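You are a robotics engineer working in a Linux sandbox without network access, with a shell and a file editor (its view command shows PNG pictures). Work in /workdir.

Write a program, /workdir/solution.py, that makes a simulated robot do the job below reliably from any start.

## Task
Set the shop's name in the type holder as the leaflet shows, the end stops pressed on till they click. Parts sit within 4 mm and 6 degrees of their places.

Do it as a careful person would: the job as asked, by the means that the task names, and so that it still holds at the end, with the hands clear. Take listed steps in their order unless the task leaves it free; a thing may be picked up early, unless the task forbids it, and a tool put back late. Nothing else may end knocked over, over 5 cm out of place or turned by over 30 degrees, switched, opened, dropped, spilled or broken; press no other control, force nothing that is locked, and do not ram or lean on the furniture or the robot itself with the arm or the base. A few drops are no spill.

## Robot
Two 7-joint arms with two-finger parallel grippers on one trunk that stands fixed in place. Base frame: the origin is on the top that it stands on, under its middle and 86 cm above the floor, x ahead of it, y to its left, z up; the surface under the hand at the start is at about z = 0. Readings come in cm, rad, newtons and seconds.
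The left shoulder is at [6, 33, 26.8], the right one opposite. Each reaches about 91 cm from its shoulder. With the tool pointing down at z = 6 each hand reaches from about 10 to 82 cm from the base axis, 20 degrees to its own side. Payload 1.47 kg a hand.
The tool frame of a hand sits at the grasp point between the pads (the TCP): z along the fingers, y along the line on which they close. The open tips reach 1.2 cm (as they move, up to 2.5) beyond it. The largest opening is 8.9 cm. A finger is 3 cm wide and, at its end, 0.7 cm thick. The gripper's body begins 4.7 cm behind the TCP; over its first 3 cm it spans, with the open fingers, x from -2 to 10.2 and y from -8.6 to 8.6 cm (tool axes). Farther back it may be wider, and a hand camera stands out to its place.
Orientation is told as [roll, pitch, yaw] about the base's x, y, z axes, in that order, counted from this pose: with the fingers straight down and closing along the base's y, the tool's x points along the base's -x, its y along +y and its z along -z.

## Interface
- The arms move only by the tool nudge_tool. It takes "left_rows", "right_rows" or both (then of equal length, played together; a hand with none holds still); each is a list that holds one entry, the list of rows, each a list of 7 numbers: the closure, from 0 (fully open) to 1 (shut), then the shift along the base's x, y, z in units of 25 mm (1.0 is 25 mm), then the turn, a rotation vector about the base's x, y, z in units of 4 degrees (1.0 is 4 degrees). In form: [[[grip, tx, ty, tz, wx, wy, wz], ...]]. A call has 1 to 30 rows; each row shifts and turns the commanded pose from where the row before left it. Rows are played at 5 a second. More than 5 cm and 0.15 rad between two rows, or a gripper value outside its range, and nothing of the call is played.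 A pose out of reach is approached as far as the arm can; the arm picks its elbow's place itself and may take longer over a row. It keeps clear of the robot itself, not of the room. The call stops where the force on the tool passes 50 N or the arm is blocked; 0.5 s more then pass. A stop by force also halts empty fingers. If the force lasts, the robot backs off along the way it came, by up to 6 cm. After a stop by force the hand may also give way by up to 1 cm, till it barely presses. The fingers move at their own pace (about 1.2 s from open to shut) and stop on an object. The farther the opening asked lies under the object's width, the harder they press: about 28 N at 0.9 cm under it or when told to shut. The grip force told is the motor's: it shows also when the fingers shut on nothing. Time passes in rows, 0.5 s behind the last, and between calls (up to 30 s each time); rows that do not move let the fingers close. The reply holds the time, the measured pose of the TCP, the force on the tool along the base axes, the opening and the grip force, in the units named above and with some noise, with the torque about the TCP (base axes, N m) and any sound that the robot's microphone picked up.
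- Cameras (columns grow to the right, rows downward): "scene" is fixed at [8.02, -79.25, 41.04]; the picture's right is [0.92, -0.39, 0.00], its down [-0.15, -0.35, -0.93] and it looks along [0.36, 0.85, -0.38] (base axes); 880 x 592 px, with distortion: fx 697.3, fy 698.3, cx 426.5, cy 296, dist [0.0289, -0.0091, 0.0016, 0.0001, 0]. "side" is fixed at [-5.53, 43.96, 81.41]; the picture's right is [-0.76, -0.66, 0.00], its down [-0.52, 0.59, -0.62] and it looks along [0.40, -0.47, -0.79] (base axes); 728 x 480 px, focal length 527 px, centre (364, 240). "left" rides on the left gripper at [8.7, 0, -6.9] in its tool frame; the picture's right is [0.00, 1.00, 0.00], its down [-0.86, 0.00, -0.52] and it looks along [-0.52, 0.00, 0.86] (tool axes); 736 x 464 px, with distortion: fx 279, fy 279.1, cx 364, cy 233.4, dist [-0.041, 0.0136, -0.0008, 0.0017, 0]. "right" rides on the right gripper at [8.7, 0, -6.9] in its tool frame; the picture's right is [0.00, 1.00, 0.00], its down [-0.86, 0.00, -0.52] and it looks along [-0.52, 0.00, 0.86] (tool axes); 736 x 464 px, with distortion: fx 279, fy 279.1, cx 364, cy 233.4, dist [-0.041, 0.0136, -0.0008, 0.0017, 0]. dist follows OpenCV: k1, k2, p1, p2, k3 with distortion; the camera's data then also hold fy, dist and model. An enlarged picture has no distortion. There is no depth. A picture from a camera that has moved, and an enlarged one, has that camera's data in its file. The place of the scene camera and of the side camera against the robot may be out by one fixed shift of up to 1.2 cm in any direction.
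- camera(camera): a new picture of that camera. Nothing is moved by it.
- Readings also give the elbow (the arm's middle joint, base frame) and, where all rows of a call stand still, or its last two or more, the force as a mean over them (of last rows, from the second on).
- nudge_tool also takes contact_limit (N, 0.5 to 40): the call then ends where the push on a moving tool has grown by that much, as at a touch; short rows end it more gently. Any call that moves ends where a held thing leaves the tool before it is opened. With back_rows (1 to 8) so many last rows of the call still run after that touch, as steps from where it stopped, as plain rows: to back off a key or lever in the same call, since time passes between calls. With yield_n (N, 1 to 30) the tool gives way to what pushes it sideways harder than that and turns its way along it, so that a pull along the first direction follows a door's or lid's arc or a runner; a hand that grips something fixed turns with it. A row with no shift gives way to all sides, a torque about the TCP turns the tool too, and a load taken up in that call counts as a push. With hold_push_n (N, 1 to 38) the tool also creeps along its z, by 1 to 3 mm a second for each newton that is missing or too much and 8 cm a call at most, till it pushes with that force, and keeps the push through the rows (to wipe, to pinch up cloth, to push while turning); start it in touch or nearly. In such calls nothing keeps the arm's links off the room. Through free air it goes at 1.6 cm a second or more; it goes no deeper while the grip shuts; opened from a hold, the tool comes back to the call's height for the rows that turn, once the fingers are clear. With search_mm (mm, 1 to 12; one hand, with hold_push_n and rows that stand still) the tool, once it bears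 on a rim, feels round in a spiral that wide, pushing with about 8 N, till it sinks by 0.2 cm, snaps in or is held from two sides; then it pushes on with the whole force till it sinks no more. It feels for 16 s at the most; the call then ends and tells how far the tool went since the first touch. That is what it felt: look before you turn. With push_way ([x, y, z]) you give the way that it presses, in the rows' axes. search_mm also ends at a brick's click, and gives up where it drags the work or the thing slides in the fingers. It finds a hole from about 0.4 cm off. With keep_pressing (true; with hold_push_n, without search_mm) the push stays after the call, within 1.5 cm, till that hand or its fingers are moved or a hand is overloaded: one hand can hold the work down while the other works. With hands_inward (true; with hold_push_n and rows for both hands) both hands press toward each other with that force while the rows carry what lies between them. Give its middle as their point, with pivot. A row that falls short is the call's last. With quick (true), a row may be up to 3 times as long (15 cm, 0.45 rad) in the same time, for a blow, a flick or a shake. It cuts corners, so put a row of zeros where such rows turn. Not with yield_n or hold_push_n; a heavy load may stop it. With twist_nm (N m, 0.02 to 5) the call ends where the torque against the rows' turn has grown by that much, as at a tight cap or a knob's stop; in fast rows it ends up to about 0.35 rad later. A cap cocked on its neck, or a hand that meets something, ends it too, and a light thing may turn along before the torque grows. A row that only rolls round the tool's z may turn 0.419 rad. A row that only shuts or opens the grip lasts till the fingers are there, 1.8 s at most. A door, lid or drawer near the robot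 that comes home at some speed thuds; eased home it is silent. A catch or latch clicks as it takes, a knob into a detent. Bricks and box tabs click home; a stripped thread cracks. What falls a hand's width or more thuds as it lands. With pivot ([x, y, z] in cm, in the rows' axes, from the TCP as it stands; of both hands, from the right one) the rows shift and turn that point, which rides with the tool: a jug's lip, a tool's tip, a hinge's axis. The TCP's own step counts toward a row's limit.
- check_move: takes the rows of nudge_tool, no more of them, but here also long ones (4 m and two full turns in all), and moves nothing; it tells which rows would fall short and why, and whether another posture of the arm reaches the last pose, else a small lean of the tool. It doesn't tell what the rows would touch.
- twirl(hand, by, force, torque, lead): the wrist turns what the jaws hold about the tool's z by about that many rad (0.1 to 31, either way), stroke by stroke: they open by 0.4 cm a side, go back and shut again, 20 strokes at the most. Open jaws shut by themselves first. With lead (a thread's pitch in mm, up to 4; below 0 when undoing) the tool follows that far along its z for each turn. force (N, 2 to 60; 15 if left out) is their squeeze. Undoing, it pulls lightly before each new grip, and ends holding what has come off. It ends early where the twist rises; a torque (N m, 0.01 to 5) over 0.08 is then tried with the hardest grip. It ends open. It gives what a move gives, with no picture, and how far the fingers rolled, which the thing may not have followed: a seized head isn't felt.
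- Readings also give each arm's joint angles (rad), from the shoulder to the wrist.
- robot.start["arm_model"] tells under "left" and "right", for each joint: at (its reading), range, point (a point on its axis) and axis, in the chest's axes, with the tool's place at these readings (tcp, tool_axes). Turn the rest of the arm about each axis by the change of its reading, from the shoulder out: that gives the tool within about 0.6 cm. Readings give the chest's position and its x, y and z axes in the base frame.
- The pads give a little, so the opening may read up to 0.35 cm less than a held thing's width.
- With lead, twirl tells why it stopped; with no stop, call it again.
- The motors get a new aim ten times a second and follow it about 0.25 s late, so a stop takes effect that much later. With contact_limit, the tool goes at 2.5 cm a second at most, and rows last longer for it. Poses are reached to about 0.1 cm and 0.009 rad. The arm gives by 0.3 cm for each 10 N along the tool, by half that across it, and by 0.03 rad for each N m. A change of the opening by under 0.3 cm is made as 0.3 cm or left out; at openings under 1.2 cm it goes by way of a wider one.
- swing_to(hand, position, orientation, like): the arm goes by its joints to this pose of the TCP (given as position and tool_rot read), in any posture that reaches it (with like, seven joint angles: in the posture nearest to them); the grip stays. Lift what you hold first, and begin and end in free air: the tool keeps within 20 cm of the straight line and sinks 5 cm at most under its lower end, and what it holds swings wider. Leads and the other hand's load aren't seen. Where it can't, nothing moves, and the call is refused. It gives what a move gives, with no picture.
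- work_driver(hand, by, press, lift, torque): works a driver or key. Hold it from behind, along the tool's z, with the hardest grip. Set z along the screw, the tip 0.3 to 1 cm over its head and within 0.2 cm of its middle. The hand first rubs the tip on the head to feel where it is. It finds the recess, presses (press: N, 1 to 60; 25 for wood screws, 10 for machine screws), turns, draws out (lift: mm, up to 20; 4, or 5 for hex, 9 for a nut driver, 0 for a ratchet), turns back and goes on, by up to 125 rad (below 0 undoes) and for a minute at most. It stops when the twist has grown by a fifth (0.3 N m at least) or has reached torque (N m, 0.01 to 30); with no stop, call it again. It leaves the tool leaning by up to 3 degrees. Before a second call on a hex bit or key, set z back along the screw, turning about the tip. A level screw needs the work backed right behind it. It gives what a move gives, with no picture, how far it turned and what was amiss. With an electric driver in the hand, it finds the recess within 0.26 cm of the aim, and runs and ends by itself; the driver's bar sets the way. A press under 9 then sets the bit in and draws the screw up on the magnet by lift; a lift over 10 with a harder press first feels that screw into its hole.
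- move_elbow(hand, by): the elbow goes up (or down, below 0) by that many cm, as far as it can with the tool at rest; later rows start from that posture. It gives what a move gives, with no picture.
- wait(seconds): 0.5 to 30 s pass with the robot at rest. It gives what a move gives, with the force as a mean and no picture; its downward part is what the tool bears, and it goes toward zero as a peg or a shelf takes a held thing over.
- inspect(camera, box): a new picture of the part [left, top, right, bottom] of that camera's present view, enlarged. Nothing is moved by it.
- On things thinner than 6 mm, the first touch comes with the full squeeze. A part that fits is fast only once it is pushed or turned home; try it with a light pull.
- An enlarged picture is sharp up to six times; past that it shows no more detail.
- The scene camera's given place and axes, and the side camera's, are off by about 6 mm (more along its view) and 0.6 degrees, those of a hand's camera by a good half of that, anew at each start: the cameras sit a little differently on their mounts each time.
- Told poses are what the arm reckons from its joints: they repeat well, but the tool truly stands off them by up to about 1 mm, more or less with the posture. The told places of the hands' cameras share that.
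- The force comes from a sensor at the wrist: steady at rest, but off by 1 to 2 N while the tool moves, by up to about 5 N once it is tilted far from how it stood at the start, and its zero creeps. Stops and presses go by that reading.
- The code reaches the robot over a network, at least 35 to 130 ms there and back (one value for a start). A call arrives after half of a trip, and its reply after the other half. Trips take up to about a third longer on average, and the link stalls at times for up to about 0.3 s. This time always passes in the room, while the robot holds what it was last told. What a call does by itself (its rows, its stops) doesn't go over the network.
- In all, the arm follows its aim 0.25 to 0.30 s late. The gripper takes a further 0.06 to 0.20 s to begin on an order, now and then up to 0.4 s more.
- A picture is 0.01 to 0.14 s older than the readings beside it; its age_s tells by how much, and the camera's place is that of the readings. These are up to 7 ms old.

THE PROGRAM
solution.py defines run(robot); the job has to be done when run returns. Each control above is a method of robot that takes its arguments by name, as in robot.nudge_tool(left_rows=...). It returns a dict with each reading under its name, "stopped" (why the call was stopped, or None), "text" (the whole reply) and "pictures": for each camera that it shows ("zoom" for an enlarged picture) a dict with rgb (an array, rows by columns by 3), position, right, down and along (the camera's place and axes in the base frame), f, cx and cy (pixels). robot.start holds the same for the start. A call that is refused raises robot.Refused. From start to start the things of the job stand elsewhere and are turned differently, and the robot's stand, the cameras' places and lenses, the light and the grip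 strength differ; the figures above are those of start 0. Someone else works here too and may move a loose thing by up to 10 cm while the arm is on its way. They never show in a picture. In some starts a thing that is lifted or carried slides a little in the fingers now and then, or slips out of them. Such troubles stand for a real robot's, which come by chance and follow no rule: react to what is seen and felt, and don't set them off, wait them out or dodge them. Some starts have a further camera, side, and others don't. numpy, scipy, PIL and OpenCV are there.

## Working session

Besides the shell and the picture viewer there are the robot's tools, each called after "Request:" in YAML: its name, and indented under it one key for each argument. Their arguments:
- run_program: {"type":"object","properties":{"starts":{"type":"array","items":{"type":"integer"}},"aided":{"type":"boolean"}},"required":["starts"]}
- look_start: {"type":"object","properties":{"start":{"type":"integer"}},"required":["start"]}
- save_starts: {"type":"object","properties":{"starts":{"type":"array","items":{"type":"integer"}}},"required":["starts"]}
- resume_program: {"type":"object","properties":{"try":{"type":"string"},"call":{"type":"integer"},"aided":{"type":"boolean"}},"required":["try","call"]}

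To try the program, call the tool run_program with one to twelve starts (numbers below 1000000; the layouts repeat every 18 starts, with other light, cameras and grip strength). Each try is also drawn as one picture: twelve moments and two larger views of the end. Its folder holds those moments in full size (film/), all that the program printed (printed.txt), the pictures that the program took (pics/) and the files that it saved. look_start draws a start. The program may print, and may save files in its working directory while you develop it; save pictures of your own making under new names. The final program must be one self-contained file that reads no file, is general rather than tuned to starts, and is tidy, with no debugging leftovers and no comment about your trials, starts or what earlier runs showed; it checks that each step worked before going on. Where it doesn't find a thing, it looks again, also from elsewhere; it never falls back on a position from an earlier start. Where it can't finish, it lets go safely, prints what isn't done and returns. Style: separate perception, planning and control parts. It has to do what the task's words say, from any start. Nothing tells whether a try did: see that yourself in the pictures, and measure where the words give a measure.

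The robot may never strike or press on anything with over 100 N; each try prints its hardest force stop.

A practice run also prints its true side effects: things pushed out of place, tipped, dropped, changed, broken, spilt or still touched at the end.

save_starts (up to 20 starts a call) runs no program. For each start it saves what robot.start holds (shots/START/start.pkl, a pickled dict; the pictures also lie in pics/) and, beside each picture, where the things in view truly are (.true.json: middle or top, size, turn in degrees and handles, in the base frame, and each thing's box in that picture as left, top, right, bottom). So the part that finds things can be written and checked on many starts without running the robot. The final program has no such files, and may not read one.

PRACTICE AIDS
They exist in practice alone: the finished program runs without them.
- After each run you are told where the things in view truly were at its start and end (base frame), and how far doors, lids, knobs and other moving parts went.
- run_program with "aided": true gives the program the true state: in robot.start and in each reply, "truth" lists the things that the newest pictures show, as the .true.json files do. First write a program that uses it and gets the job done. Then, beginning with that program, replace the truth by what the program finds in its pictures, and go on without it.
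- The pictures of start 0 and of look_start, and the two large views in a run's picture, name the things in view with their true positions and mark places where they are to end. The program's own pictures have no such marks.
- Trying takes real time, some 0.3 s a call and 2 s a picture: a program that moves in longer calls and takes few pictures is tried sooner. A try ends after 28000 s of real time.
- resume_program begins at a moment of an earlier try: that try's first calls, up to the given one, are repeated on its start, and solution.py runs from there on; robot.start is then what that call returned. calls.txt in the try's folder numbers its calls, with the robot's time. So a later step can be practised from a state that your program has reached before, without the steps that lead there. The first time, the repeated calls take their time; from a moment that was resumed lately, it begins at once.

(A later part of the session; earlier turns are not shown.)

```bash
cd /workdir && cat src/h_arm.py src/i_space.py src/j_views.py
```

```text
# --------------------------------------------------------------------------
# Planning: kinematics, clearance and routes
# --------------------------------------------------------------------------

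def turns_about(axis, angles):
    """A stack of rotations about the y (1) or z (2) axis."""
    c, s = np.cos(angles), np.sin(angles)
    i, j = (2, 0) if axis == 1 else (0, 1)
    out = np.zeros(np.shape(angles) + (3, 3))
    out[..., axis, axis] = 1.0
    out[..., i, i] = out[..., j, j] = c
    out[..., j, i], out[..., i, j] = s, -s
    return out


class Arm:
    """Kinematics of one arm, from the joint axes that the robot tells."""

    AXES = (2, 1, 2, 1, 2, 1, 2)

    def __init__(self, model, chest):
        undo, points, axes = Pose(), [], []
        for reading, point, axis in zip(model["at"], np.array(model["point"]), model["axis"]):
            points.append(undo.out(point))
            axes.append(undo.rot @ axis)
            rot = turn(-reading * unit(axis))
            undo = undo @ Pose(rot, point - rot @ point)
        self.shoulder = chest + points[0]
        self.pivots = (np.array(points) - points[0]) * (1, 0, 1)
        self.signs = np.sign([axis[k] for axis, k in zip(axes, self.AXES)])
        self.limits = np.array(model["range"], float)
        tool = undo @ Pose(np.array(model["tool_axes"]).T, model["tcp"])
        self.home = Pose(np.round(tool.rot), (tool.pos - points[0]) * (1, 0, 1))
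        parts = [spheres(capsules) for capsules in (*LINK_CAPSULES, HAND_CAPSULES)]
        parts[7][:, :3] = self.home.out(parts[7][:, :3])
        self.ball_links = links = np.concatenate([np.full(len(part), k) for k, part in enumerate(parts)])
        self.balls = np.vstack(parts)
        may_meet = np.zeros((8, 8), bool)
        may_meet[:2, 5:] = may_meet[2:5, 7] = may_meet[2, 6] = True
        self.ball_pairs = np.nonzero(may_meet[links[:, None], links])

    def frames(self, postures):
        """Rotation and shift of the foot and the seven links, for each posture."""
        angles = np.atleast_2d(postures) * self.signs
        rots = [np.tile(np.eye(3), (len(angles), 1, 1))]
        shifts = [np.tile(self.shoulder, (len(angles), 1))]
        for k, (axis, pivot) in enumerate(zip(self.AXES, self.pivots)):
            rots.append(rots[-1] @ turns_about(axis, angles[:, k]))
            shifts.append(shifts[-1] + (rots[-2] - rots[-1]) @ pivot)
        return np.stack(rots, 1), np.stack(shifts, 1)

    def tools(self, postures):
        """The tool's axes and place, for each posture."""
        rots, shifts = self.frames(postures)
        return rots[:, 7] @ self.home.rot, rots[:, 7] @ self.home.pos + shifts[:, 7]

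    def tool(self, posture):
        rots, places = self.tools(posture)
        return Pose(rots[0], places[0])

    def strain(self, postures):
        """A cost that grows near joint limits, with a straight wrist and with a low elbow."""
        slack = np.minimum(postures - self.limits[:, 0], self.limits[:, 1] - postures)
        rots, shifts = self.frames(postures)
        elbow = rots[:, 3] @ self.pivots[3] + shifts[:, 3] - self.shoulder
        return (6 * np.maximum(0.35 - slack, 0).sum(1) + 4 * np.maximum(0.5 - postures[:, 5], 0)
                + 0.15 * np.maximum(24 - elbow[:, 2], 0) + 0.5 * np.abs(postures[:, 2]) + 0.3 * np.abs(postures[:, 4]))

    def ball_centres(self, postures):
        rots, shifts = self.frames(postures)
        return np.einsum("nkij,kj->nki", rots[:, self.ball_links], self.balls[:, :3]) + shifts[:, self.ball_links]

    def postures(self, tool, margin=0.08):
        """Postures that put the tool at this pose, sampled over the last joint's angle."""
        elbow, wrist = self.pivots[3], self.pivots[5]
        fore = wrist - elbow
        upper_length, fore_length = np.linalg.norm(elbow), np.linalg.norm(fore)
        q7 = np.arange(-3.0, 3.0, 0.04)
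        r6 = tool.rot @ self.home.rot.T @ turns_about(2, -q7)
        centre = tool.pos - self.shoulder - r6 @ (self.home.pos - wrist)
        span = np.linalg.norm(centre, axis=1)
        bend = (span ** 2 - upper_length ** 2 - fore_length ** 2) / (2 * upper_length * fore_length)
        q4 = np.arccos(np.clip(bend, -1, 1)) + math.atan2(elbow[0], elbow[2]) - math.atan2(fore[0], fore[2])
        r4 = turns_about(1, q4)
        line_local = elbow + r4 @ fore
        line_local /= np.linalg.norm(line_local, axis=1, keepdims=True)
        side_local = np.cross(EY, line_local)
        line, axis6 = centre / span[:, None], r6[:, :, 1]
        along = np.sum(line * axis6, 1)
        across = axis6 - along[:, None] * line
        width = np.maximum(np.linalg.norm(across, axis=1), 1e-9)
        across /= width[:, None]
        share = -along * np.sum(r4[:, :, 2] * line_local, 1) / (width * np.sum(r4[:, :, 2] * side_local, 1))
        possible = (np.abs(bend) < 1) & (np.abs(share) < 1)
        rest = np.sqrt(np.maximum(1 - share ** 2, 0))[:, None] * np.cross(line, across)
        local = np.stack([line_local, side_local, np.cross(line_local, side_local)], 1)
        found = []
        for side in (share[:, None] * across + rest, share[:, None] * across - rest):
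            r3 = np.stack([line, side, np.cross(line, side)], 2) @ local
            r56 = np.swapaxes(r3 @ r4, 1, 2) @ r6
            q5, q6 = np.arctan2(-r56[:, 0, 1], r56[:, 1, 1]), np.arctan2(-r56[:, 2, 0], r56[:, 2, 2])
            for flip in (1, -1):
                q1 = np.arctan2(flip * r3[:, 1, 2], flip * r3[:, 0, 2])
                q2 = flip * np.arccos(np.clip(r3[:, 2, 2], -1, 1))
                q3 = np.arctan2(flip * r3[:, 2, 1], -flip * r3[:, 2, 0])
                found.append(np.column_stack([q1, q2, q3, q4, q5, q6, q7])[possible] * self.signs)
        found = np.vstack(found)
        return found[np.all((found > self.limits[:, 0] + margin) & (found < self.limits[:, 1] - margin), axis=1)]


class Space:
    """The free space of one arm among the room's boxes, the mast and the other arm."""

    HAND_BALLS = spheres(HAND_CAPSULES)
    JOINT_WEIGHTS = np.array([1.0, 1.0, 0.7, 0.7, 0.5, 0.5, 0.3])
    ARM_GAP = 0.7
    ROUTE_GAP = 1.5

    def __init__(self, arm, room, other_arm, other_posture):
        self.arm = arm
        self.room = Boxes(room)
        other_hand = other_arm.tool(other_posture).out([(0, y, -2) for y in (-4, 0, 4)])
        self.fixed = np.vstack([spheres(MAST_CAPSULES), np.c_[other_hand, np.full(3, 5.5)],
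                                np.c_[other_arm.ball_centres(other_posture)[0], other_arm.balls[:, 3] + 1.0]])
        self.foot = arm.balls[arm.ball_links < 2] + np.r_[arm.shoulder, 0.0]

    def finger_gaps(self, rots, places, opening, inward=0.0, enough=3.0):
        """Clearance of the fingers and the palm at each tool pose."""
        centres, halves = hand_boxes(opening, inward)
        balls = np.vstack([self.fixed, self.foot])
        balls = balls[np.linalg.norm(balls[:, None, :3] - places, axis=2).min(1) < 24]
        local = np.einsum("nbi,nij->nbj", balls[:, :3] - places[:, None], rots)
        robot = box_distance(local[:, :, None] - centres, halves) - balls[:, 3:] - self.ARM_GAP
        return np.minimum(self.room.gaps(rots, places, centres, halves, enough), robot.min(axis=(1, 2), initial=enough))

    def body_gaps(self, rots, places):
        """Clearance of the gripper's body and camera at each tool pose."""
        centres = np.einsum("nij,kj->nki", rots, self.HAND_BALLS[:, :3]) + places[:, None]
        radii = self.HAND_BALLS[:, 3]
        return np.minimum((self.room.distances(centres).min(-1) - radii).min(1),
                          ball_gaps(centres, radii, np.vstack([self.fixed, self.foot])))

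    def arm_gaps(self, postures):
        """Clearance of the links and the gripper's body in each posture."""
        centres, radii = self.arm.ball_centres(postures), self.arm.balls[:, 3]
        moving = self.arm.ball_links >= 2
        a, b = self.arm.ball_pairs
        own = (np.linalg.norm(centres[:, a] - centres[:, b], axis=2) - radii[a] - radii[b]).min(1)
        room = (self.room.distances(centres[:, moving]).min(-1) - radii[moving]).min(1)
        return np.minimum.reduce([own, room, ball_gaps(centres[:, moving], radii[moving], self.fixed)])

    def postures(self, tool, near, count=1):
        """The best few clear postures for a tool pose that differ from one another, with their costs."""
        options = self.arm.postures(tool)
        costs = self.arm.strain(options) + 0.5 * np.abs(options - near) @ self.JOINT_WEIGHTS
        order = np.argsort(costs)[:240:2]
        options, costs = options[order], costs[order]
        chosen = []
        for first in range(0, len(options), 30):
            batch = slice(first, first + 30)
            gaps = self.arm_gaps(options[batch])
            rated = costs[batch] + 0.5 * np.maximum(2.5 - gaps, 0)
            for k in np.argsort(rated):
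                posture = options[batch][k]
                if gaps[k] > self.ARM_GAP and all(np.abs(posture - other).max() > 0.6 for other, _ in chosen):
                    chosen.append((posture, rated[k]))
                    if len(chosen) == count:
                        return chosen
        return chosen

    def follow(self, posture, tool):
        """The clear posture for a tool pose close by, or None where the arm would have to swing round."""
        options = self.arm.postures(tool, margin=0.04)
        change = np.linalg.norm(options - posture, axis=1)
        order = [k for k in np.argsort(change)[:4] if change[k] < 0.9]
        clear = [k for k, gap in zip(order, self.arm_gaps(options[order])) if gap > self.ARM_GAP] if order else []
        return options[clear[0]] if clear else None

    def _gaps(self, postures, opening, load):
        rots, places = self.arm.tools(postures)
        gaps = np.minimum(self.arm_gaps(postures), self.finger_gaps(rots, places, opening, enough=2.0))
        if load is not None:
            pose, half = load
            held = self.room.gaps(rots @ pose.rot, rots @ pose.pos + places, np.zeros((1, 3)), half[None], 2.0)
            gaps = np.minimum(gaps, held)
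        return gaps

    def _leg_is_clear(self, a, b, opening, load):
        count = int(np.abs(b - a) @ self.JOINT_WEIGHTS / 0.06) + 3
        gaps = self._gaps(np.linspace(a, b, count), opening, load)
        steps = np.arange(count) * 0.1 - 0.25
        return np.all(gaps > np.minimum(np.minimum(gaps[0] + steps, gaps[-1] + steps[::-1]), self.ROUTE_GAP))

    def route(self, start, goal, opening, load=None):
        """Postures that lead to the goal by straight, clear joint moves; None if none is found."""
        random = np.random.default_rng(0)
        sides, ends = ([[start]], [[goal]]), (start, goal)
        if self._leg_is_clear(start, goal, opening, load):
            return self._short_legs([start, goal])
        for spread in (0.12, 0.25, 0.4, 0.6, 0.8):
            share = random.uniform(0.0, 1.0, (80, 1))
            vias = ends[0] + share * (ends[1] - ends[0]) + random.normal(0, spread, (80, 7))
            vias = np.clip(vias, self.arm.limits[:, 0] + 0.15, self.arm.limits[:, 1] - 0.15)
            vias = vias[self._gaps(vias, opening, load) > 1.9]
            detour = sum(np.linalg.norm((vias - end) * self.JOINT_WEIGHTS, axis=1) for end in ends)
            for via in vias[np.argsort(detour + 0.02 * self.arm.tools(vias)[1][:, 2])[:10]]:
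                links = [next((chain for chain in chains[:6] if self._leg_is_clear(chain[-1], via, opening, load)), None)
                         for chains in sides]
                if links[0] and links[1]:
                    return self._short_legs(links[0] + [via] + links[1][::-1])
                for chains, link in zip(sides, links):
                    if link:
                        chains.insert(1, link + [via])
        return None

    def _short_legs(self, path):
        """The path without its start, its legs split till the tool keeps near a straight line in each."""
        out = []
        for a, b in zip(path, path[1:]):
            places = self.arm.tools(np.linspace(a, b, 11))[1]
            astray = np.linalg.norm(places - np.linspace(places[0], places[-1], 11), axis=1).max()
            if astray > 12 or places[:, 2].min() < min(places[0, 2], places[-1, 2]) - 3:
                out += self._short_legs([a, (a + b) / 2, b])
            else:
                out.append(b)
        return out

    def sees(self, eye, point, radius):
        """Whether nothing stands between the eye and a ball round the point."""
        way = unit(eye - point)
        steps = np.arange(radius + 0.3, np.linalg.norm(eye - point), 0.5)
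        line = point + steps[:, None] * way
        return (self.room.distances(line).min() > 0.9 * min(radius, 1.3)
                and ball_gaps(line[None], np.full(len(line), radius), np.vstack([self.fixed, self.foot]))[0] > 0)


# --------------------------------------------------------------------------
# Planning: where to look from
# --------------------------------------------------------------------------

CAMERA_SLANT = math.acos(CAMERA_MOUNT.rot[2, 2])


def direction(azimuth, slant):
    """A unit vector that leans from straight up by slant, toward azimuth."""
    return np.array([math.cos(azimuth) * math.sin(slant), math.sin(azimuth) * math.sin(slant), math.cos(slant)])


def upright_tool(azimuth, pitch=0.0):
    """Tool axes with the fingers down and the camera toward azimuth; pitch lowers the camera's side."""
    return yaw(azimuth) @ turn(EY * pitch) @ np.diag([1.0, -1.0, -1.0])


def viewpoints(space, near, point, azimuth, slant, distance, radius=1.8, leeway=0.8):
    """Postures from which the hand's camera sees a point from about this direction, best first."""
    options = itertools.product(np.array([0, -0.33, 0.33, -0.67, 0.67, -1, 1]) * leeway, (0, -0.2, -0.4),
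                                (0, 5, 10), (0, -0.55, 0.55, -1.05, 1.05))
    options = sorted((3 * abs(a) + 5 * abs(b) + 0.15 * c + 0.7 * abs(d), a, b, c, d) for a, b, c, d in options)
    found = []
    for cost, round_by, steeper, farther, askew in options:
        while found and found[0][0] < cost + 2.5:
            yield found.pop(0)[1]
        eye = point + (distance + farther) * direction(azimuth + round_by, slant + steeper)
        if space.sees(eye, point, radius):
            rot = upright_tool(azimuth + round_by + askew, (slant + steeper - CAMERA_SLANT) * math.cos(askew))
            tool = Pose(rot, eye - rot @ CAMERA_MOUNT.pos)
            if space.body_gaps(rot[None], tool.pos[None])[0] > 2 and space.finger_gaps(
                    rot[None], tool.pos[None], FULL_OPENING)[0] > 2:
                found += [(cost + effort, posture) for posture, effort in space.postures(tool, near)]
                found.sort(key=lambda item: item[0])
    yield from (posture for _, posture in found)
```

```bash
cd /workdir && cat src/m_rig.py src/n_travel.py
```

```text
# --------------------------------------------------------------------------
# Control: the robot's controls in terms of poses
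# --------------------------------------------------------------------------

class Setback(Exception):
    """A step didn't go as planned; the job looks again and carries on."""


class Rig:
    def __init__(self, robot):
        self.robot = robot
        self.state = robot.start
        chest = np.array(self.state["chest position"])
        self.arms = {hand: Arm(self.state["arm_model"][hand], chest) for hand in HANDS}
        self.aim = {hand: self.tool(hand) for hand in HANDS}
        self.closure = dict.fromkeys(HANDS, 0.0)
        self.mount_error = {hand: Pose() for hand in HANDS}
        self.wood = {hand: wood_tint(View(self.state["pictures"][hand])) for hand in HANDS}
        self.first_views = {hand: self._view(hand, self.state["pictures"][hand]) for hand in HANDS}
        self.clicks = 0

    def tool(self, hand):
        rot = Rotation.from_euler("xyz", self.state[hand + "_tool_rot"]).as_matrix() @ TOOL_DOWN
        return Pose(rot, self.state[hand + "_position"])

    def joints(self, hand):
        return np.array(self.state[hand + "_joint angles"])

    def opening(self, hand):
        return self.state[hand + "_opening"]

    def holds(self, hand):
        return self.state[hand + "_gripper_force"] > 5.0 and self.opening(hand) > 0.8

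    def _call(self, control, **arguments):
        reply = getattr(self.robot, control)(**arguments)
        self.state = {**self.state, **reply}
        self.clicks += any(sound in str(reply.get("heard")) for sound in ("snap", "click"))
        return reply

    def swing(self, hand, posture):
        """A straight joint move; False if it was refused, was stopped or ended in another posture."""
        tool = self.arms[hand].tool(posture)
        angles = Rotation.from_matrix(tool.rot @ TOOL_DOWN).as_euler("xyz")
        try:
            self._call("swing_to", hand=hand, position=tool.pos.tolist(), orientation=angles.tolist(),
                       like=posture.tolist())
        except self.robot.Refused:
            return False
        self.aim[hand] = self.tool(hand) if self.state["stopped"] else tool
        return not self.state["stopped"] and np.abs(self.joints(hand) - posture).max() < 0.35

    def rows(self, hand, goal, stride):
        step = self.aim[hand].step_to(goal)
        count = min(30, int(max(np.linalg.norm(step[:3]) / stride, np.linalg.norm(step[3:]) / 0.1)) + 1)
        return [[self.closure[hand], *(step[:3] / 2.5 / count), *(np.degrees(step[3:]) / 4 / count)]] * count

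    def play(self, hand, rows, goal=None, **options):
        """Plays rows that lead to the goal; returns why they were stopped, if they were."""
        stopped = self._call("nudge_tool", **{hand + "_rows": [np.array(rows, float).tolist()]}, **options)["stopped"]
        reached = goal is not None and not stopped and np.linalg.norm(self.tool(hand).pos - goal.pos) < 0.3
        self.aim[hand] = goal if reached else self.tool(hand)
        return stopped

    def move(self, hand, goal, stride=1.5, **options):
        return self.play(hand, self.rows(hand, goal, stride), goal, **options)

    def shift(self, hand, step, stride=1.5, **options):
        return self.move(hand, self.aim[hand].shifted(step), stride, **options)

    def press(self, hand, force, **options):
        """Presses straight down with this force."""
        still = [[self.closure[hand], 0, 0, 0, 0, 0, 0]] * 6
        return self.play(hand, still, hold_push_n=force, push_way=[0, 0, -1], **options)

    def grip(self, hand, opening):
        closure = float(np.clip(1 - opening / FULL_OPENING, 0, 1))
        if closure != self.closure[hand]:
            self.closure[hand] = closure
            self.play(hand, [[closure, 0, 0, 0, 0, 0, 0]] * 2, self.aim[hand])

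    def _view(self, hand, picture):
        """A hand camera's picture, with the parts of the robot that may hide things in it."""
        centres, halves = hand_boxes(self.opening(hand))
        fingers = Boxes([(self.tool(hand) @ Pose(pos=centre), half + 0.12) for centre, half in zip(centres[2:], halves[2:])])
        links = [spheres(MAST_CAPSULES)]
        for owner, arm in self.arms.items():
            balls = np.c_[arm.ball_centres(self.joints(owner))[0], arm.balls[:, 3] + 0.5]
            links.append(balls[arm.ball_links < (6 if owner == hand else 8)])
        links.append(np.c_[self.tool(OTHER[hand]).out([(0, y, -2) for y in (-4, 0, 4)]), np.full(3, 5.0)])
        return View(picture, self.mount_error[hand], self.wood[hand], fingers, np.vstack(links))

    def picture(self, hand):
        return self._view(hand, self._call("camera", camera=hand)["pictures"][hand])

    def enlarged(self, hand, box):
        reply = self._call("inspect", camera=hand, box=[int(round(v)) for v in box])
        return self._view(hand, reply["pictures"]["zoom"])

    def close_up(self, hand, point, radius):
        """An enlarged picture of the ball round this point."""
        lens = self.first_views[hand]
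        local = (self.tool(hand) @ CAMERA_MOUNT @ self.mount_error[hand]).into(point)
        size = np.array([lens.width, lens.height], float)
        half = size / 2 * np.clip(2 * radius * lens.focal[0] / local[2] / lens.height, 1 / 6, 1)
        middle = np.clip(lens.pixels(local), half, size - half)
        return self.enlarged(hand, [*(middle - half), *(middle + half)])


class Travel:
    """Moves an arm through the free space, with the other one at rest."""

    def __init__(self, rig, bench):
        self.rig, self.bench = rig, bench
        self.rest = {}

    def space(self, hand, without=None):
        other = OTHER[hand]
        return Space(self.rig.arms[hand], self.bench.boxes(without), self.rig.arms[other],
                     self.rest.get(other, self.rig.joints(other)))

    def go(self, hand, posture, piece=None, held=None):
        """Swings to a posture; held is the pose of the carried piece in the tool. Tells whether it got there."""
        other = OTHER[hand]
        if other in self.rest and np.abs(self.rig.joints(other) - self.rest[other]).max() > 0.4:
            self.park(other)
        return self._follow_route(hand, posture, piece, held)

    def reach(self, hand, tool):
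        options = self.space(hand).postures(tool, self.rig.joints(hand), 3)
        return any(self.go(hand, posture) for posture, _ in options)

    def park(self, hand):
        """Brings an arm to its rest, out to its own side; where no way is found, from higher up."""
        rig = self.rig
        for _ in range(4):
            if hand in self.rest:
                options = [self.rest[hand]]
            else:
                tool = Pose(upright_tool(math.pi), (33, 52 * SIDE[hand], 24))
                options = [posture for posture, _ in self.space(hand).postures(tool, rig.joints(hand), 3)]
            for posture in options:
                if self._follow_route(hand, posture):
                    self.rest[hand] = posture
                    return
            rig.shift(hand, 4 * EZ + 2 * EY * SIDE[hand], contact_limit=8)
        raise Setback(f"the {hand} arm found no way to its rest")

    def _follow_route(self, hand, posture, piece=None, held=None):
        rig, other = self.rig, OTHER[hand]
        space = Space(rig.arms[hand], self.bench.boxes(piece), rig.arms[other], rig.joints(other))
        path = space.route(rig.joints(hand), posture, rig.opening(hand), piece and (held, piece.half + RELIEF))
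        for leg in path or ():
            arrived = rig.swing(hand, leg)
            if piece is not None and not rig.holds(hand):
                raise Setback(f"the {piece.name} slipped out on the way")
            if not arrived:
                return False
        return path is not None
```

```bash
cd /workdir && cat src/g_bench.py src/k_moves.py
```

```text
# --------------------------------------------------------------------------
# What has been found on the bench
# --------------------------------------------------------------------------

@dataclasses.dataclass(eq=False)
class Slot:
    """A place in the holder: the piece that it takes and that piece's middle along the channel."""

    name: str
    x: float

    def pose(self, holder):
        return holder @ Pose(pos=(self.x, 0.0, HOLDER_FLOOR + body_half(self.name)[2]))


def leaflet_slots():
    """The places in the order of the leaflet's steps; the line is set tight against the first stop."""
    slots, edge = [Slot(STOP, PIN_X), Slot(STOP, -PIN_X)], PIN_X - WIDTHS[STOP] / 2
    for name in LINE:
        slots.append(Slot(name, edge - WIDTHS[name] / 2))
        edge -= WIDTHS[name]
    return slots


class Piece:
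    """A piece of type or an end stop. Until it has been read, it has no name and a generous box."""

    def __init__(self, spot, dark):
        self.dark = dark
        self.name = None
        self.pose = Pose(pos=spot)
        self.sure = False
        self.slot = None
        self.moves = 0
        self.failed_picks = []

    @property
    def half(self):
        return np.full(3, 1.4) if self.name is None else body_half(self.name)

    @property
    def face_up(self):
        return self.pose.rot[2, 2] > 0.75

    def box(self):
        if self.name in (None, STOP) or self.slot is not None:
            return self.pose, self.half
        return self.pose @ Pose(pos=EZ * RELIEF / 2), self.half + EZ * RELIEF / 2


def rest_height(name, rot):
    """The height of a piece's middle over the level on which it rests with these axes."""
    corners = CORNERS * body_half(name) + np.outer(CORNERS[:, 2] > 0, EZ) * (0 if name == STOP else RELIEF)
    return -(corners @ rot[2]).min()


def levelled(rot):
    """These axes, turned the shortest way till one of them stands upright."""
    axis = np.abs(rot[2]).argmax()
    up = rot[:, axis] * np.sign(rot[2, axis])
    sine = np.cross(up, EZ)
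    return turn(sine / np.sinc(math.acos(min(up[2], 1.0)) / math.pi)) @ rot


def fallen_flat(name, pose):
    """Where a piece comes to rest that is let go leaning a little on the bench top."""
    rot = levelled(pose.rot)
    return Pose(rot, np.r_[pose.pos[:2], rest_height(name, rot)])


class Bench:
    def __init__(self, feet):
        self.feet = feet
        self.leaflet = None
        self.holder = None
        self.trays = []
        self.pieces = []
        self.bare_spots = np.zeros((0, 2))
        self.slots = leaflet_slots()
        self.surveyed = False

    def backdrop(self):
        """Boxes (pose, half sizes) of the leaflet and of all that stands behind it."""
        boxes = [(Pose(pos=(90, 0, 0)), (26, 100, 24))]
        if self.leaflet is not None:
            face = self.leaflet @ Pose(turn(EY * LEAFLET_LEAN))
            boxes.append((face @ Pose(pos=(5.0, 0, 15.0)), (6.0, LEAFLET_HALF_WIDTH + 2.0, 17.0)))
        return boxes

    def fixtures(self):
        """Boxes of all that is not a piece, the bench top first."""
        boxes = [(Pose(pos=(30, 0, -50)), (150, 150, 50)), *self.backdrop()]
        for foot in self.feet:
            boxes += [(flat_pose(*foot[:2], k * math.pi / 4), (FLANGE_RADIUS, 2.65, 1.2)) for k in range(4)]
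        boxes += [(flat_pose(*tray.pos[:2], heading(tray)), (*(TRAY_HALF + 0.1), TRAY_TOP)) for tray in self.trays]
        if self.holder is not None:
            boxes.append((self.holder, (*(HOLDER_HALF + 0.1), HOLDER_FLOOR)))
            for side in (-1, 1):
                boxes.append((self.holder @ Pose(pos=(0, side * np.mean(RAIL_Y), 0)),
                              (HOLDER_HALF[0], np.ptp(RAIL_Y) / 2, RAIL_TOP)))
                boxes.append((self.holder @ Pose(pos=(side * PIN_X, 0, 0)), (0.3, 0.3, PIN_TOP)))
        if not self.surveyed:
            boxes.append((Pose(pos=(30, 0, 0)), (30, 60, 4.5)))
        return boxes

    def boxes(self, without=None):
        return self.fixtures() + [piece.box() for piece in self.pieces if piece is not without]

    def blockers(self):
        """What may hide the holder's outline."""
        return Boxes(self.backdrop() + [piece.box() for piece in self.pieces])

    def in_line(self, point):
        """Whether a spot seen from above may be a piece that is already set."""
        return any(piece.slot and np.linalg.norm(piece.pose.pos[:2] - point[:2]) < 2.2 for piece in self.pieces)

    def loose(self):
        return [piece for piece in self.pieces if piece.slot is None]

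    def open_slots(self):
        return [slot for slot in self.slots if all(piece.slot is not slot for piece in self.pieces)]

    def room_after(self, slot):
        """How much of the channel is free beyond a slot, on the side away from the first stop."""
        ends = [piece.slot.x + piece.half[0] for piece in self.pieces if piece.slot and piece.slot.x < slot.x]
        return slot.x - WIDTHS[slot.name] / 2 - max(ends, default=-HOLDER_HALF[0])

    def level(self, point):
        """The height of the floor under a point."""
        if self.holder is not None and np.all(np.abs(self.holder.into(point)[:2]) < HOLDER_HALF):
            return HOLDER_FLOOR
        return TRAY_FLOOR if any(np.all(np.abs(tray.into(point)[:2]) < TRAY_HALF) for tray in self.trays) else 0.0

    def settled(self, name, pose):
        """A measured pose; where it lies flat, exactly so and on the level that bears it."""
        if np.abs(pose.rot[2]).max() < math.cos(0.05):
            return pose
        rot, floor = levelled(pose.rot), self.level(pose.pos)
        bottom = pose.pos[2] - rest_height(name, rot)
        level = min((floor, TRAY_TOP, RAIL_TOP), key=lambda z: abs(z - bottom) + 0.15 * (z != floor))
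        return Pose(rot, pose.pos + EZ * (level - bottom) * (abs(level - bottom) < 0.4))


# --------------------------------------------------------------------------
# Planning: grasps and moves
# --------------------------------------------------------------------------

HOVER = 5.5
MOST_DROP = 0.45
RELEASE_ROOM = 0.6
SET_DOWN_LEAN = 0.3


@dataclasses.dataclass
class Grasp:
    """A way to hold a piece: the tool's pose in the piece's frame, the axis that it closes along, its first opening."""

    pose: Pose
    axis: int
    opening: float
    cost: float


@dataclasses.dataclass
class Move:
    """One carry of a piece, to a slot or, without one, to a bare spot; the postures hover over both ends."""

    hand: str
    piece: Piece
    grasp: Grasp
    target: Pose
    slot: Slot
    pick_posture: np.ndarray
    put_posture: np.ndarray


def grip_width(name, axis):
    return 2 * body_half(name)[axis] + (RELIEF if axis == 2 and name != STOP else 0.0)


def way_out(tool):
    """The steepest way up that stays between the fingers."""
    return unit(EZ - tool.rot[:, 1] * tool.rot[2, 1])


def hand_gaps(space, pose, rots, places, opening, inward):
    """Clearance of the whole hand at tool poses that are given in the frame of a piece at this pose."""
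    rots, places = pose.rot @ rots, pose.out(places)
    return np.minimum(space.finger_gaps(rots, places, opening, inward, 0.6), space.body_gaps(rots, places) - 0.5)


def shortfall(gaps, wanted, least):
    """A cost that grows as gaps shrink under what is wanted, and bars those under the least."""
    return 3 * np.maximum(wanted - gaps, 0) + 20 * np.maximum(least + 0.1 - gaps, 0) + 20 * (gaps < least)


class GraspSearch:
    """Finds, for each way in which the fingers can point, where they best sit on a piece.

    ends are the poses that the piece takes, each with a function that rates tool poses in its frame.
    """

    FACE = np.array(list(itertools.product(np.linspace(-0.95, 0.95, 20), repeat=2)))
    STEPS = np.array(list(itertools.product((0, -1, 1), repeat=2)), float)
    GRID = np.array(list(itertools.product(np.linspace(-1.5, 1.5, 7), np.linspace(-0.8, 0.8, 5))))

    def __init__(self, name, axis, ends):
        self.name, self.axis, self.ends = name, axis, ends
        closing, *plane = np.roll(np.eye(3), -axis, axis=0)
        self.face = self.FACE @ (plane * body_half(name))
        self.face_area = 4 * np.prod(plane @ body_half(name))
        self.middle = closing * (grip_width(name, axis) / 2 - body_half(name)[axis])
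        ways = [math.cos(angle) * plane[0] + math.sin(angle) * plane[1] for angle in np.arange(48) * math.pi / 24]
        rots = np.array([np.column_stack([np.cross(y, z), y, z]) for z in ways for y in (closing, -closing)])
        self.rots = rots[np.all([rots[:, :, 2] @ pose.rot[2] < -0.33 for pose, _ in ends], axis=0)]

    def _places(self, rots, seats):
        """Seats tell how far beside and beyond the piece's middle the fingertips are."""
        tip = finger_tip(grip_width(self.name, self.axis))
        return self.middle + rots[:, :, 0] * seats[:, :1] + rots[:, :, 2] * (seats[:, 1:] - tip)

    def _costs(self, seats):
        rots, flat = np.repeat(self.rots, seats.shape[1], 0), seats.reshape(-1, 2)
        beside = FINGER_HALF_WIDTH - 0.15 - np.abs(rots[:, :, 0] @ self.face.T - flat[:, :1])
        behind = flat[:, 1:] - 0.1 - rots[:, :, 2] @ self.face.T
        area = self.face_area * np.clip(np.minimum(beside, behind) / 0.1 + 0.5, 0, 1).mean(1)
        costs = 2.4 * np.maximum(1 / (area + 0.01) - 0.4, 0) + 20 * (area < 0.4) + 0.15 * np.abs(flat[:, 0])
        hopeful = area > 0.25
        for _, rate in self.ends:
            costs[hopeful] += rate(rots[hopeful], self._places(rots, flat)[hopeful])
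        return (costs + 100 * ~hopeful).reshape(seats.shape[:2])

    def grasps(self, opening):
        if not len(self.rots):
            return []
        seats, rows = np.zeros((len(self.rots), 2)), np.arange(len(self.rots))
        for steps in (self.GRID, 0.25 * self.STEPS, 0.12 * self.STEPS, 0.06 * self.STEPS, 0.04 * self.STEPS):
            costs = self._costs(seats[:, None] + steps)
            seats = seats + steps[costs.argmin(1)]
        return [Grasp(Pose(rot, place), self.axis, opening, cost)
                for rot, place, cost in zip(self.rots, self._places(self.rots, seats), costs.min(1)[rows]) if cost < 20]


class Planner:
    """Plans the moves of one piece for one hand, with the other hand at rest."""

    def __init__(self, hand, space, near, bench, piece):
        self.hand, self.space, self.near, self.bench, self.piece = hand, space, near, bench, piece

    def insertion(self, slot):
        """The best move straight into a slot, and by how much it is worse than one from a free place."""
        name, target = self.piece.name, slot.pose(self.bench.holder)
        end = (target, functools.partial(self._rate_slot, target))
        ideal = min((grasp.cost for grasp in GraspSearch(name, 1, [end]).grasps(0.0)), default=0.0)
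        options = []
        for flip in (0.0, math.pi) if name in SAME_UPSIDE_DOWN else (0.0,):
            turned = target @ Pose(yaw(flip))
            end = (turned, functools.partial(self._rate_slot, turned))
            options += [(grasp, turned) for grasp in self._grasps(self.piece.pose, end, (1,))]
        best = (None, math.inf)
        for grasp, turned in sorted(options, key=lambda option: option[0].cost):
            if grasp.cost - ideal > best[1]:
                break
            pick = self.hover_posture(self.piece.pose @ grasp.pose, self.near)
            put = pick and self.hover_posture(turned @ grasp.pose, pick[0])
            if put and (excess := grasp.cost - ideal + 0.15 * (pick[1] + put[1])) < best[1]:
                best = (Move(self.hand, self.piece, grasp, turned, slot, pick[0], put[0]), excess)
        return best

    def staging(self, pose, turns_left):
        """A move to a bare spot that stands the piece up, or from which so many more moves will."""
        upright = [np.eye(3)]
        others = [turn(way * math.pi / 2) for way in (EX, -EX, EY, -EY)] + [turn(EX * math.pi)]
        for rot in sorted(others, key=lambda rot: -rot[2] @ pose.rot[2]) if turns_left else upright:
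            if abs(rot[2] @ pose.rot[2]) < 0.5:
                rot = rot @ turn(SET_DOWN_LEAN * unit(np.cross(pose.rot[2], rot[2])))
            rest = Pose(rot, EZ * rest_height(self.piece.name, rot))
            for grasp in self._grasps(pose, (rest, functools.partial(self._rate_bare, rest)), range(3))[:14]:
                pick = self.hover_posture(pose @ grasp.pose, self.near)
                for target, put in itertools.islice(self.puts(rest, grasp.pose, pick[0]), 3) if pick else ():
                    if not turns_left or self.staging(fallen_flat(self.piece.name, target), turns_left - 1):
                        return Move(self.hand, self.piece, grasp, target, None, pick[0], put)
        return None

    def puts(self, rest, grasp, near):
        """Poses on bare spots at which this grasp can set the piece down, each with its hover posture."""
        tool, start = rest @ grasp, self.space.arm.tool(near)
        options = []
        for spot, cost in self._bare_spots(start.pos):
            for angle in np.arange(12) * math.pi / 6:
                frame = flat_pose(*spot, angle)
                options.append((cost + 0.6 * np.linalg.norm(start.step_to(frame @ tool)[3:]), frame))
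        frames = [frame for _, frame in sorted(options, key=lambda option: option[0])]
        if not frames:
            return
        rots, places = np.array([f.rot @ tool.rot for f in frames]), np.array([f.out(tool.pos) for f in frames])
        raised = hand_gaps(self.space, Pose(pos=EZ * 0.5), rots, places, 5.5, 1.6)
        found = []
        for frame in itertools.islice(itertools.compress(frames, raised > 0.45), 40):
            if put := self.hover_posture(frame @ tool, near):
                found.append((put[1], len(found), frame @ rest, put[0]))
                if len(found) == 6:
                    break
        yield from ((target, posture) for _, _, target, posture in sorted(found))

    def hover_posture(self, tool, near):
        """A posture over this tool pose from which the arm can go straight down to it, with its cost."""
        lift = way_out(tool) * HOVER
        for posture, cost in self.space.postures(tool, near, 3):
            halfway = self.space.follow(posture, tool.shifted(lift / 2))
            hover = None if halfway is None else self.space.follow(halfway, tool.shifted(lift))
            if hover is not None:
                return hover, cost
        return None

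    def _bare_spots(self, start):
        """A few spots on the bench top with room all round, each with a cost."""
        spots = self.bench.bare_spots
        room = Boxes(self.bench.boxes(self.piece)[1:]).distances(np.c_[spots, np.ones(len(spots))]).min(1)
        reach = np.linalg.norm(spots - self.space.arm.shoulder[:2], axis=1)
        costs = (0.8 * np.maximum(8 - room, 0) + 0.2 * np.maximum(np.abs(reach - 36) - 9, 0)
                 + 0.3 * np.maximum(20 - spots[:, 0], 0) + 0.05 * np.linalg.norm(spots - start[:2], axis=1))
        chosen = []
        for k in np.argsort(costs):
            if len(chosen) < 6 and room[k] > 3.5 and all(np.linalg.norm(spots[k] - spot) > 6 for spot, _ in chosen):
                chosen.append((spots[k], costs[k]))
        return chosen

    def _grasps(self, pose, end, axes):
        """Grasps that are clear both where the piece lies and at the other end, best first."""
        grasps = []
        for axis in axes:
            if max(abs(pose.rot[2, axis]), abs(end[0].rot[2, axis])) > 0.75:
                continue
            for room, penalty in ((1.2, 0.0), (0.65, 1.0)):
                width = grip_width(self.piece.name, axis)
                rate = functools.partial(self._rate_pick, pose, width, room)
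                found = GraspSearch(self.piece.name, axis, [(pose, rate), end]).grasps(width + room)
                for grasp in found:
                    grasp.cost += penalty + 1.5 * (axis == 2)
                grasps += found
                if any(grasp.cost < 2.0 for grasp in found):
                    break
        return sorted(grasps, key=lambda grasp: grasp.cost)

    def _rate_pick(self, pose, width, room, rots, places):
        gaps = hand_gaps(self.space, pose, rots, places, width + room, room / 2)
        costs = shortfall(gaps, 0.5, 0.1) + np.arccos(np.clip(-rots[:, :, 2] @ pose.rot[2], -1, 1)) ** 2
        for failed in self.piece.failed_picks:
            alike = np.abs(np.einsum("ij,nij->nj", failed.rot, pose.rot @ rots)).min(1) > 0.95
            costs += 3.0 * alike * np.maximum(1 - np.linalg.norm(pose.out(places) - failed.pos, axis=1), 0)
        return costs

    def _rate_slot(self, target, rots, places):
        def gaps(drop):
            return hand_gaps(self.space, target.shifted(EZ * drop), rots, places, BODY_DEPTH + RELEASE_ROOM, 0.5)

        lean = np.arccos(np.clip(-rots[:, 2, 2], -1, 1))
        seated = shortfall(gaps(0.0), 0.25, 0.05)
        if self.piece.name == STOP:
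            return seated + 12 * lean ** 2 + 2 * np.abs(places[:, 0])
        return np.minimum(seated, shortfall(gaps(MOST_DROP), 0.25, 0.05) + 1.5) + 3 * lean ** 2

    def _rate_bare(self, rest, rots, places):
        centres, halves = hand_boxes(3.0)
        corners = (centres[:, None] + halves[:, None] * CORNERS).reshape(-1, 3)
        ups, heights = np.einsum("j,njk->nk", rest.rot[2], rots), rest.out(places)[:, 2]
        balls = Space.HAND_BALLS
        gaps = heights + np.minimum((ups @ corners.T).min(1), (ups @ balls[:, :3].T - balls[:, 3]).min(1) - 0.5)
        return shortfall(gaps, 0.5, 0.15) + np.arccos(np.clip(-ups[:, 2], -1, 1)) ** 2


def best_move(planners, slot):
    """The next move for a piece: into its slot if a good grasp allows it, else to a bare spot."""
    piece, direct, excess = planners[0].piece, None, math.inf
    for planner in planners if piece.face_up else ():
        direct, excess = min((direct, excess), planner.insertion(slot), key=lambda option: option[1])
        if excess < 2.5:
            break
    if direct is not None and (excess < 3.2 or piece.moves > 1):
        return direct
    stagings = (planner.staging(piece.pose, turns) for turns in range(3) for planner in planners)
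    return next(filter(None, stagings), direct)


def least_drop(space, tool):
    """How far above this pose the tool must stay for the fingers to keep clear; None if that is too far."""
    drops = np.arange(0.0, MOST_DROP + 0.12, 0.05)
    gaps = space.finger_gaps(np.tile(tool.rot, (len(drops), 1, 1)), tool.pos + drops[:, None] * EZ,
                             BODY_DEPTH + RELEASE_ROOM, 0.5)
    return next((drop for drop, gap in zip(drops, gaps) if gap > min(0.08, gaps.max() - 0.01) > -0.05), None)
```

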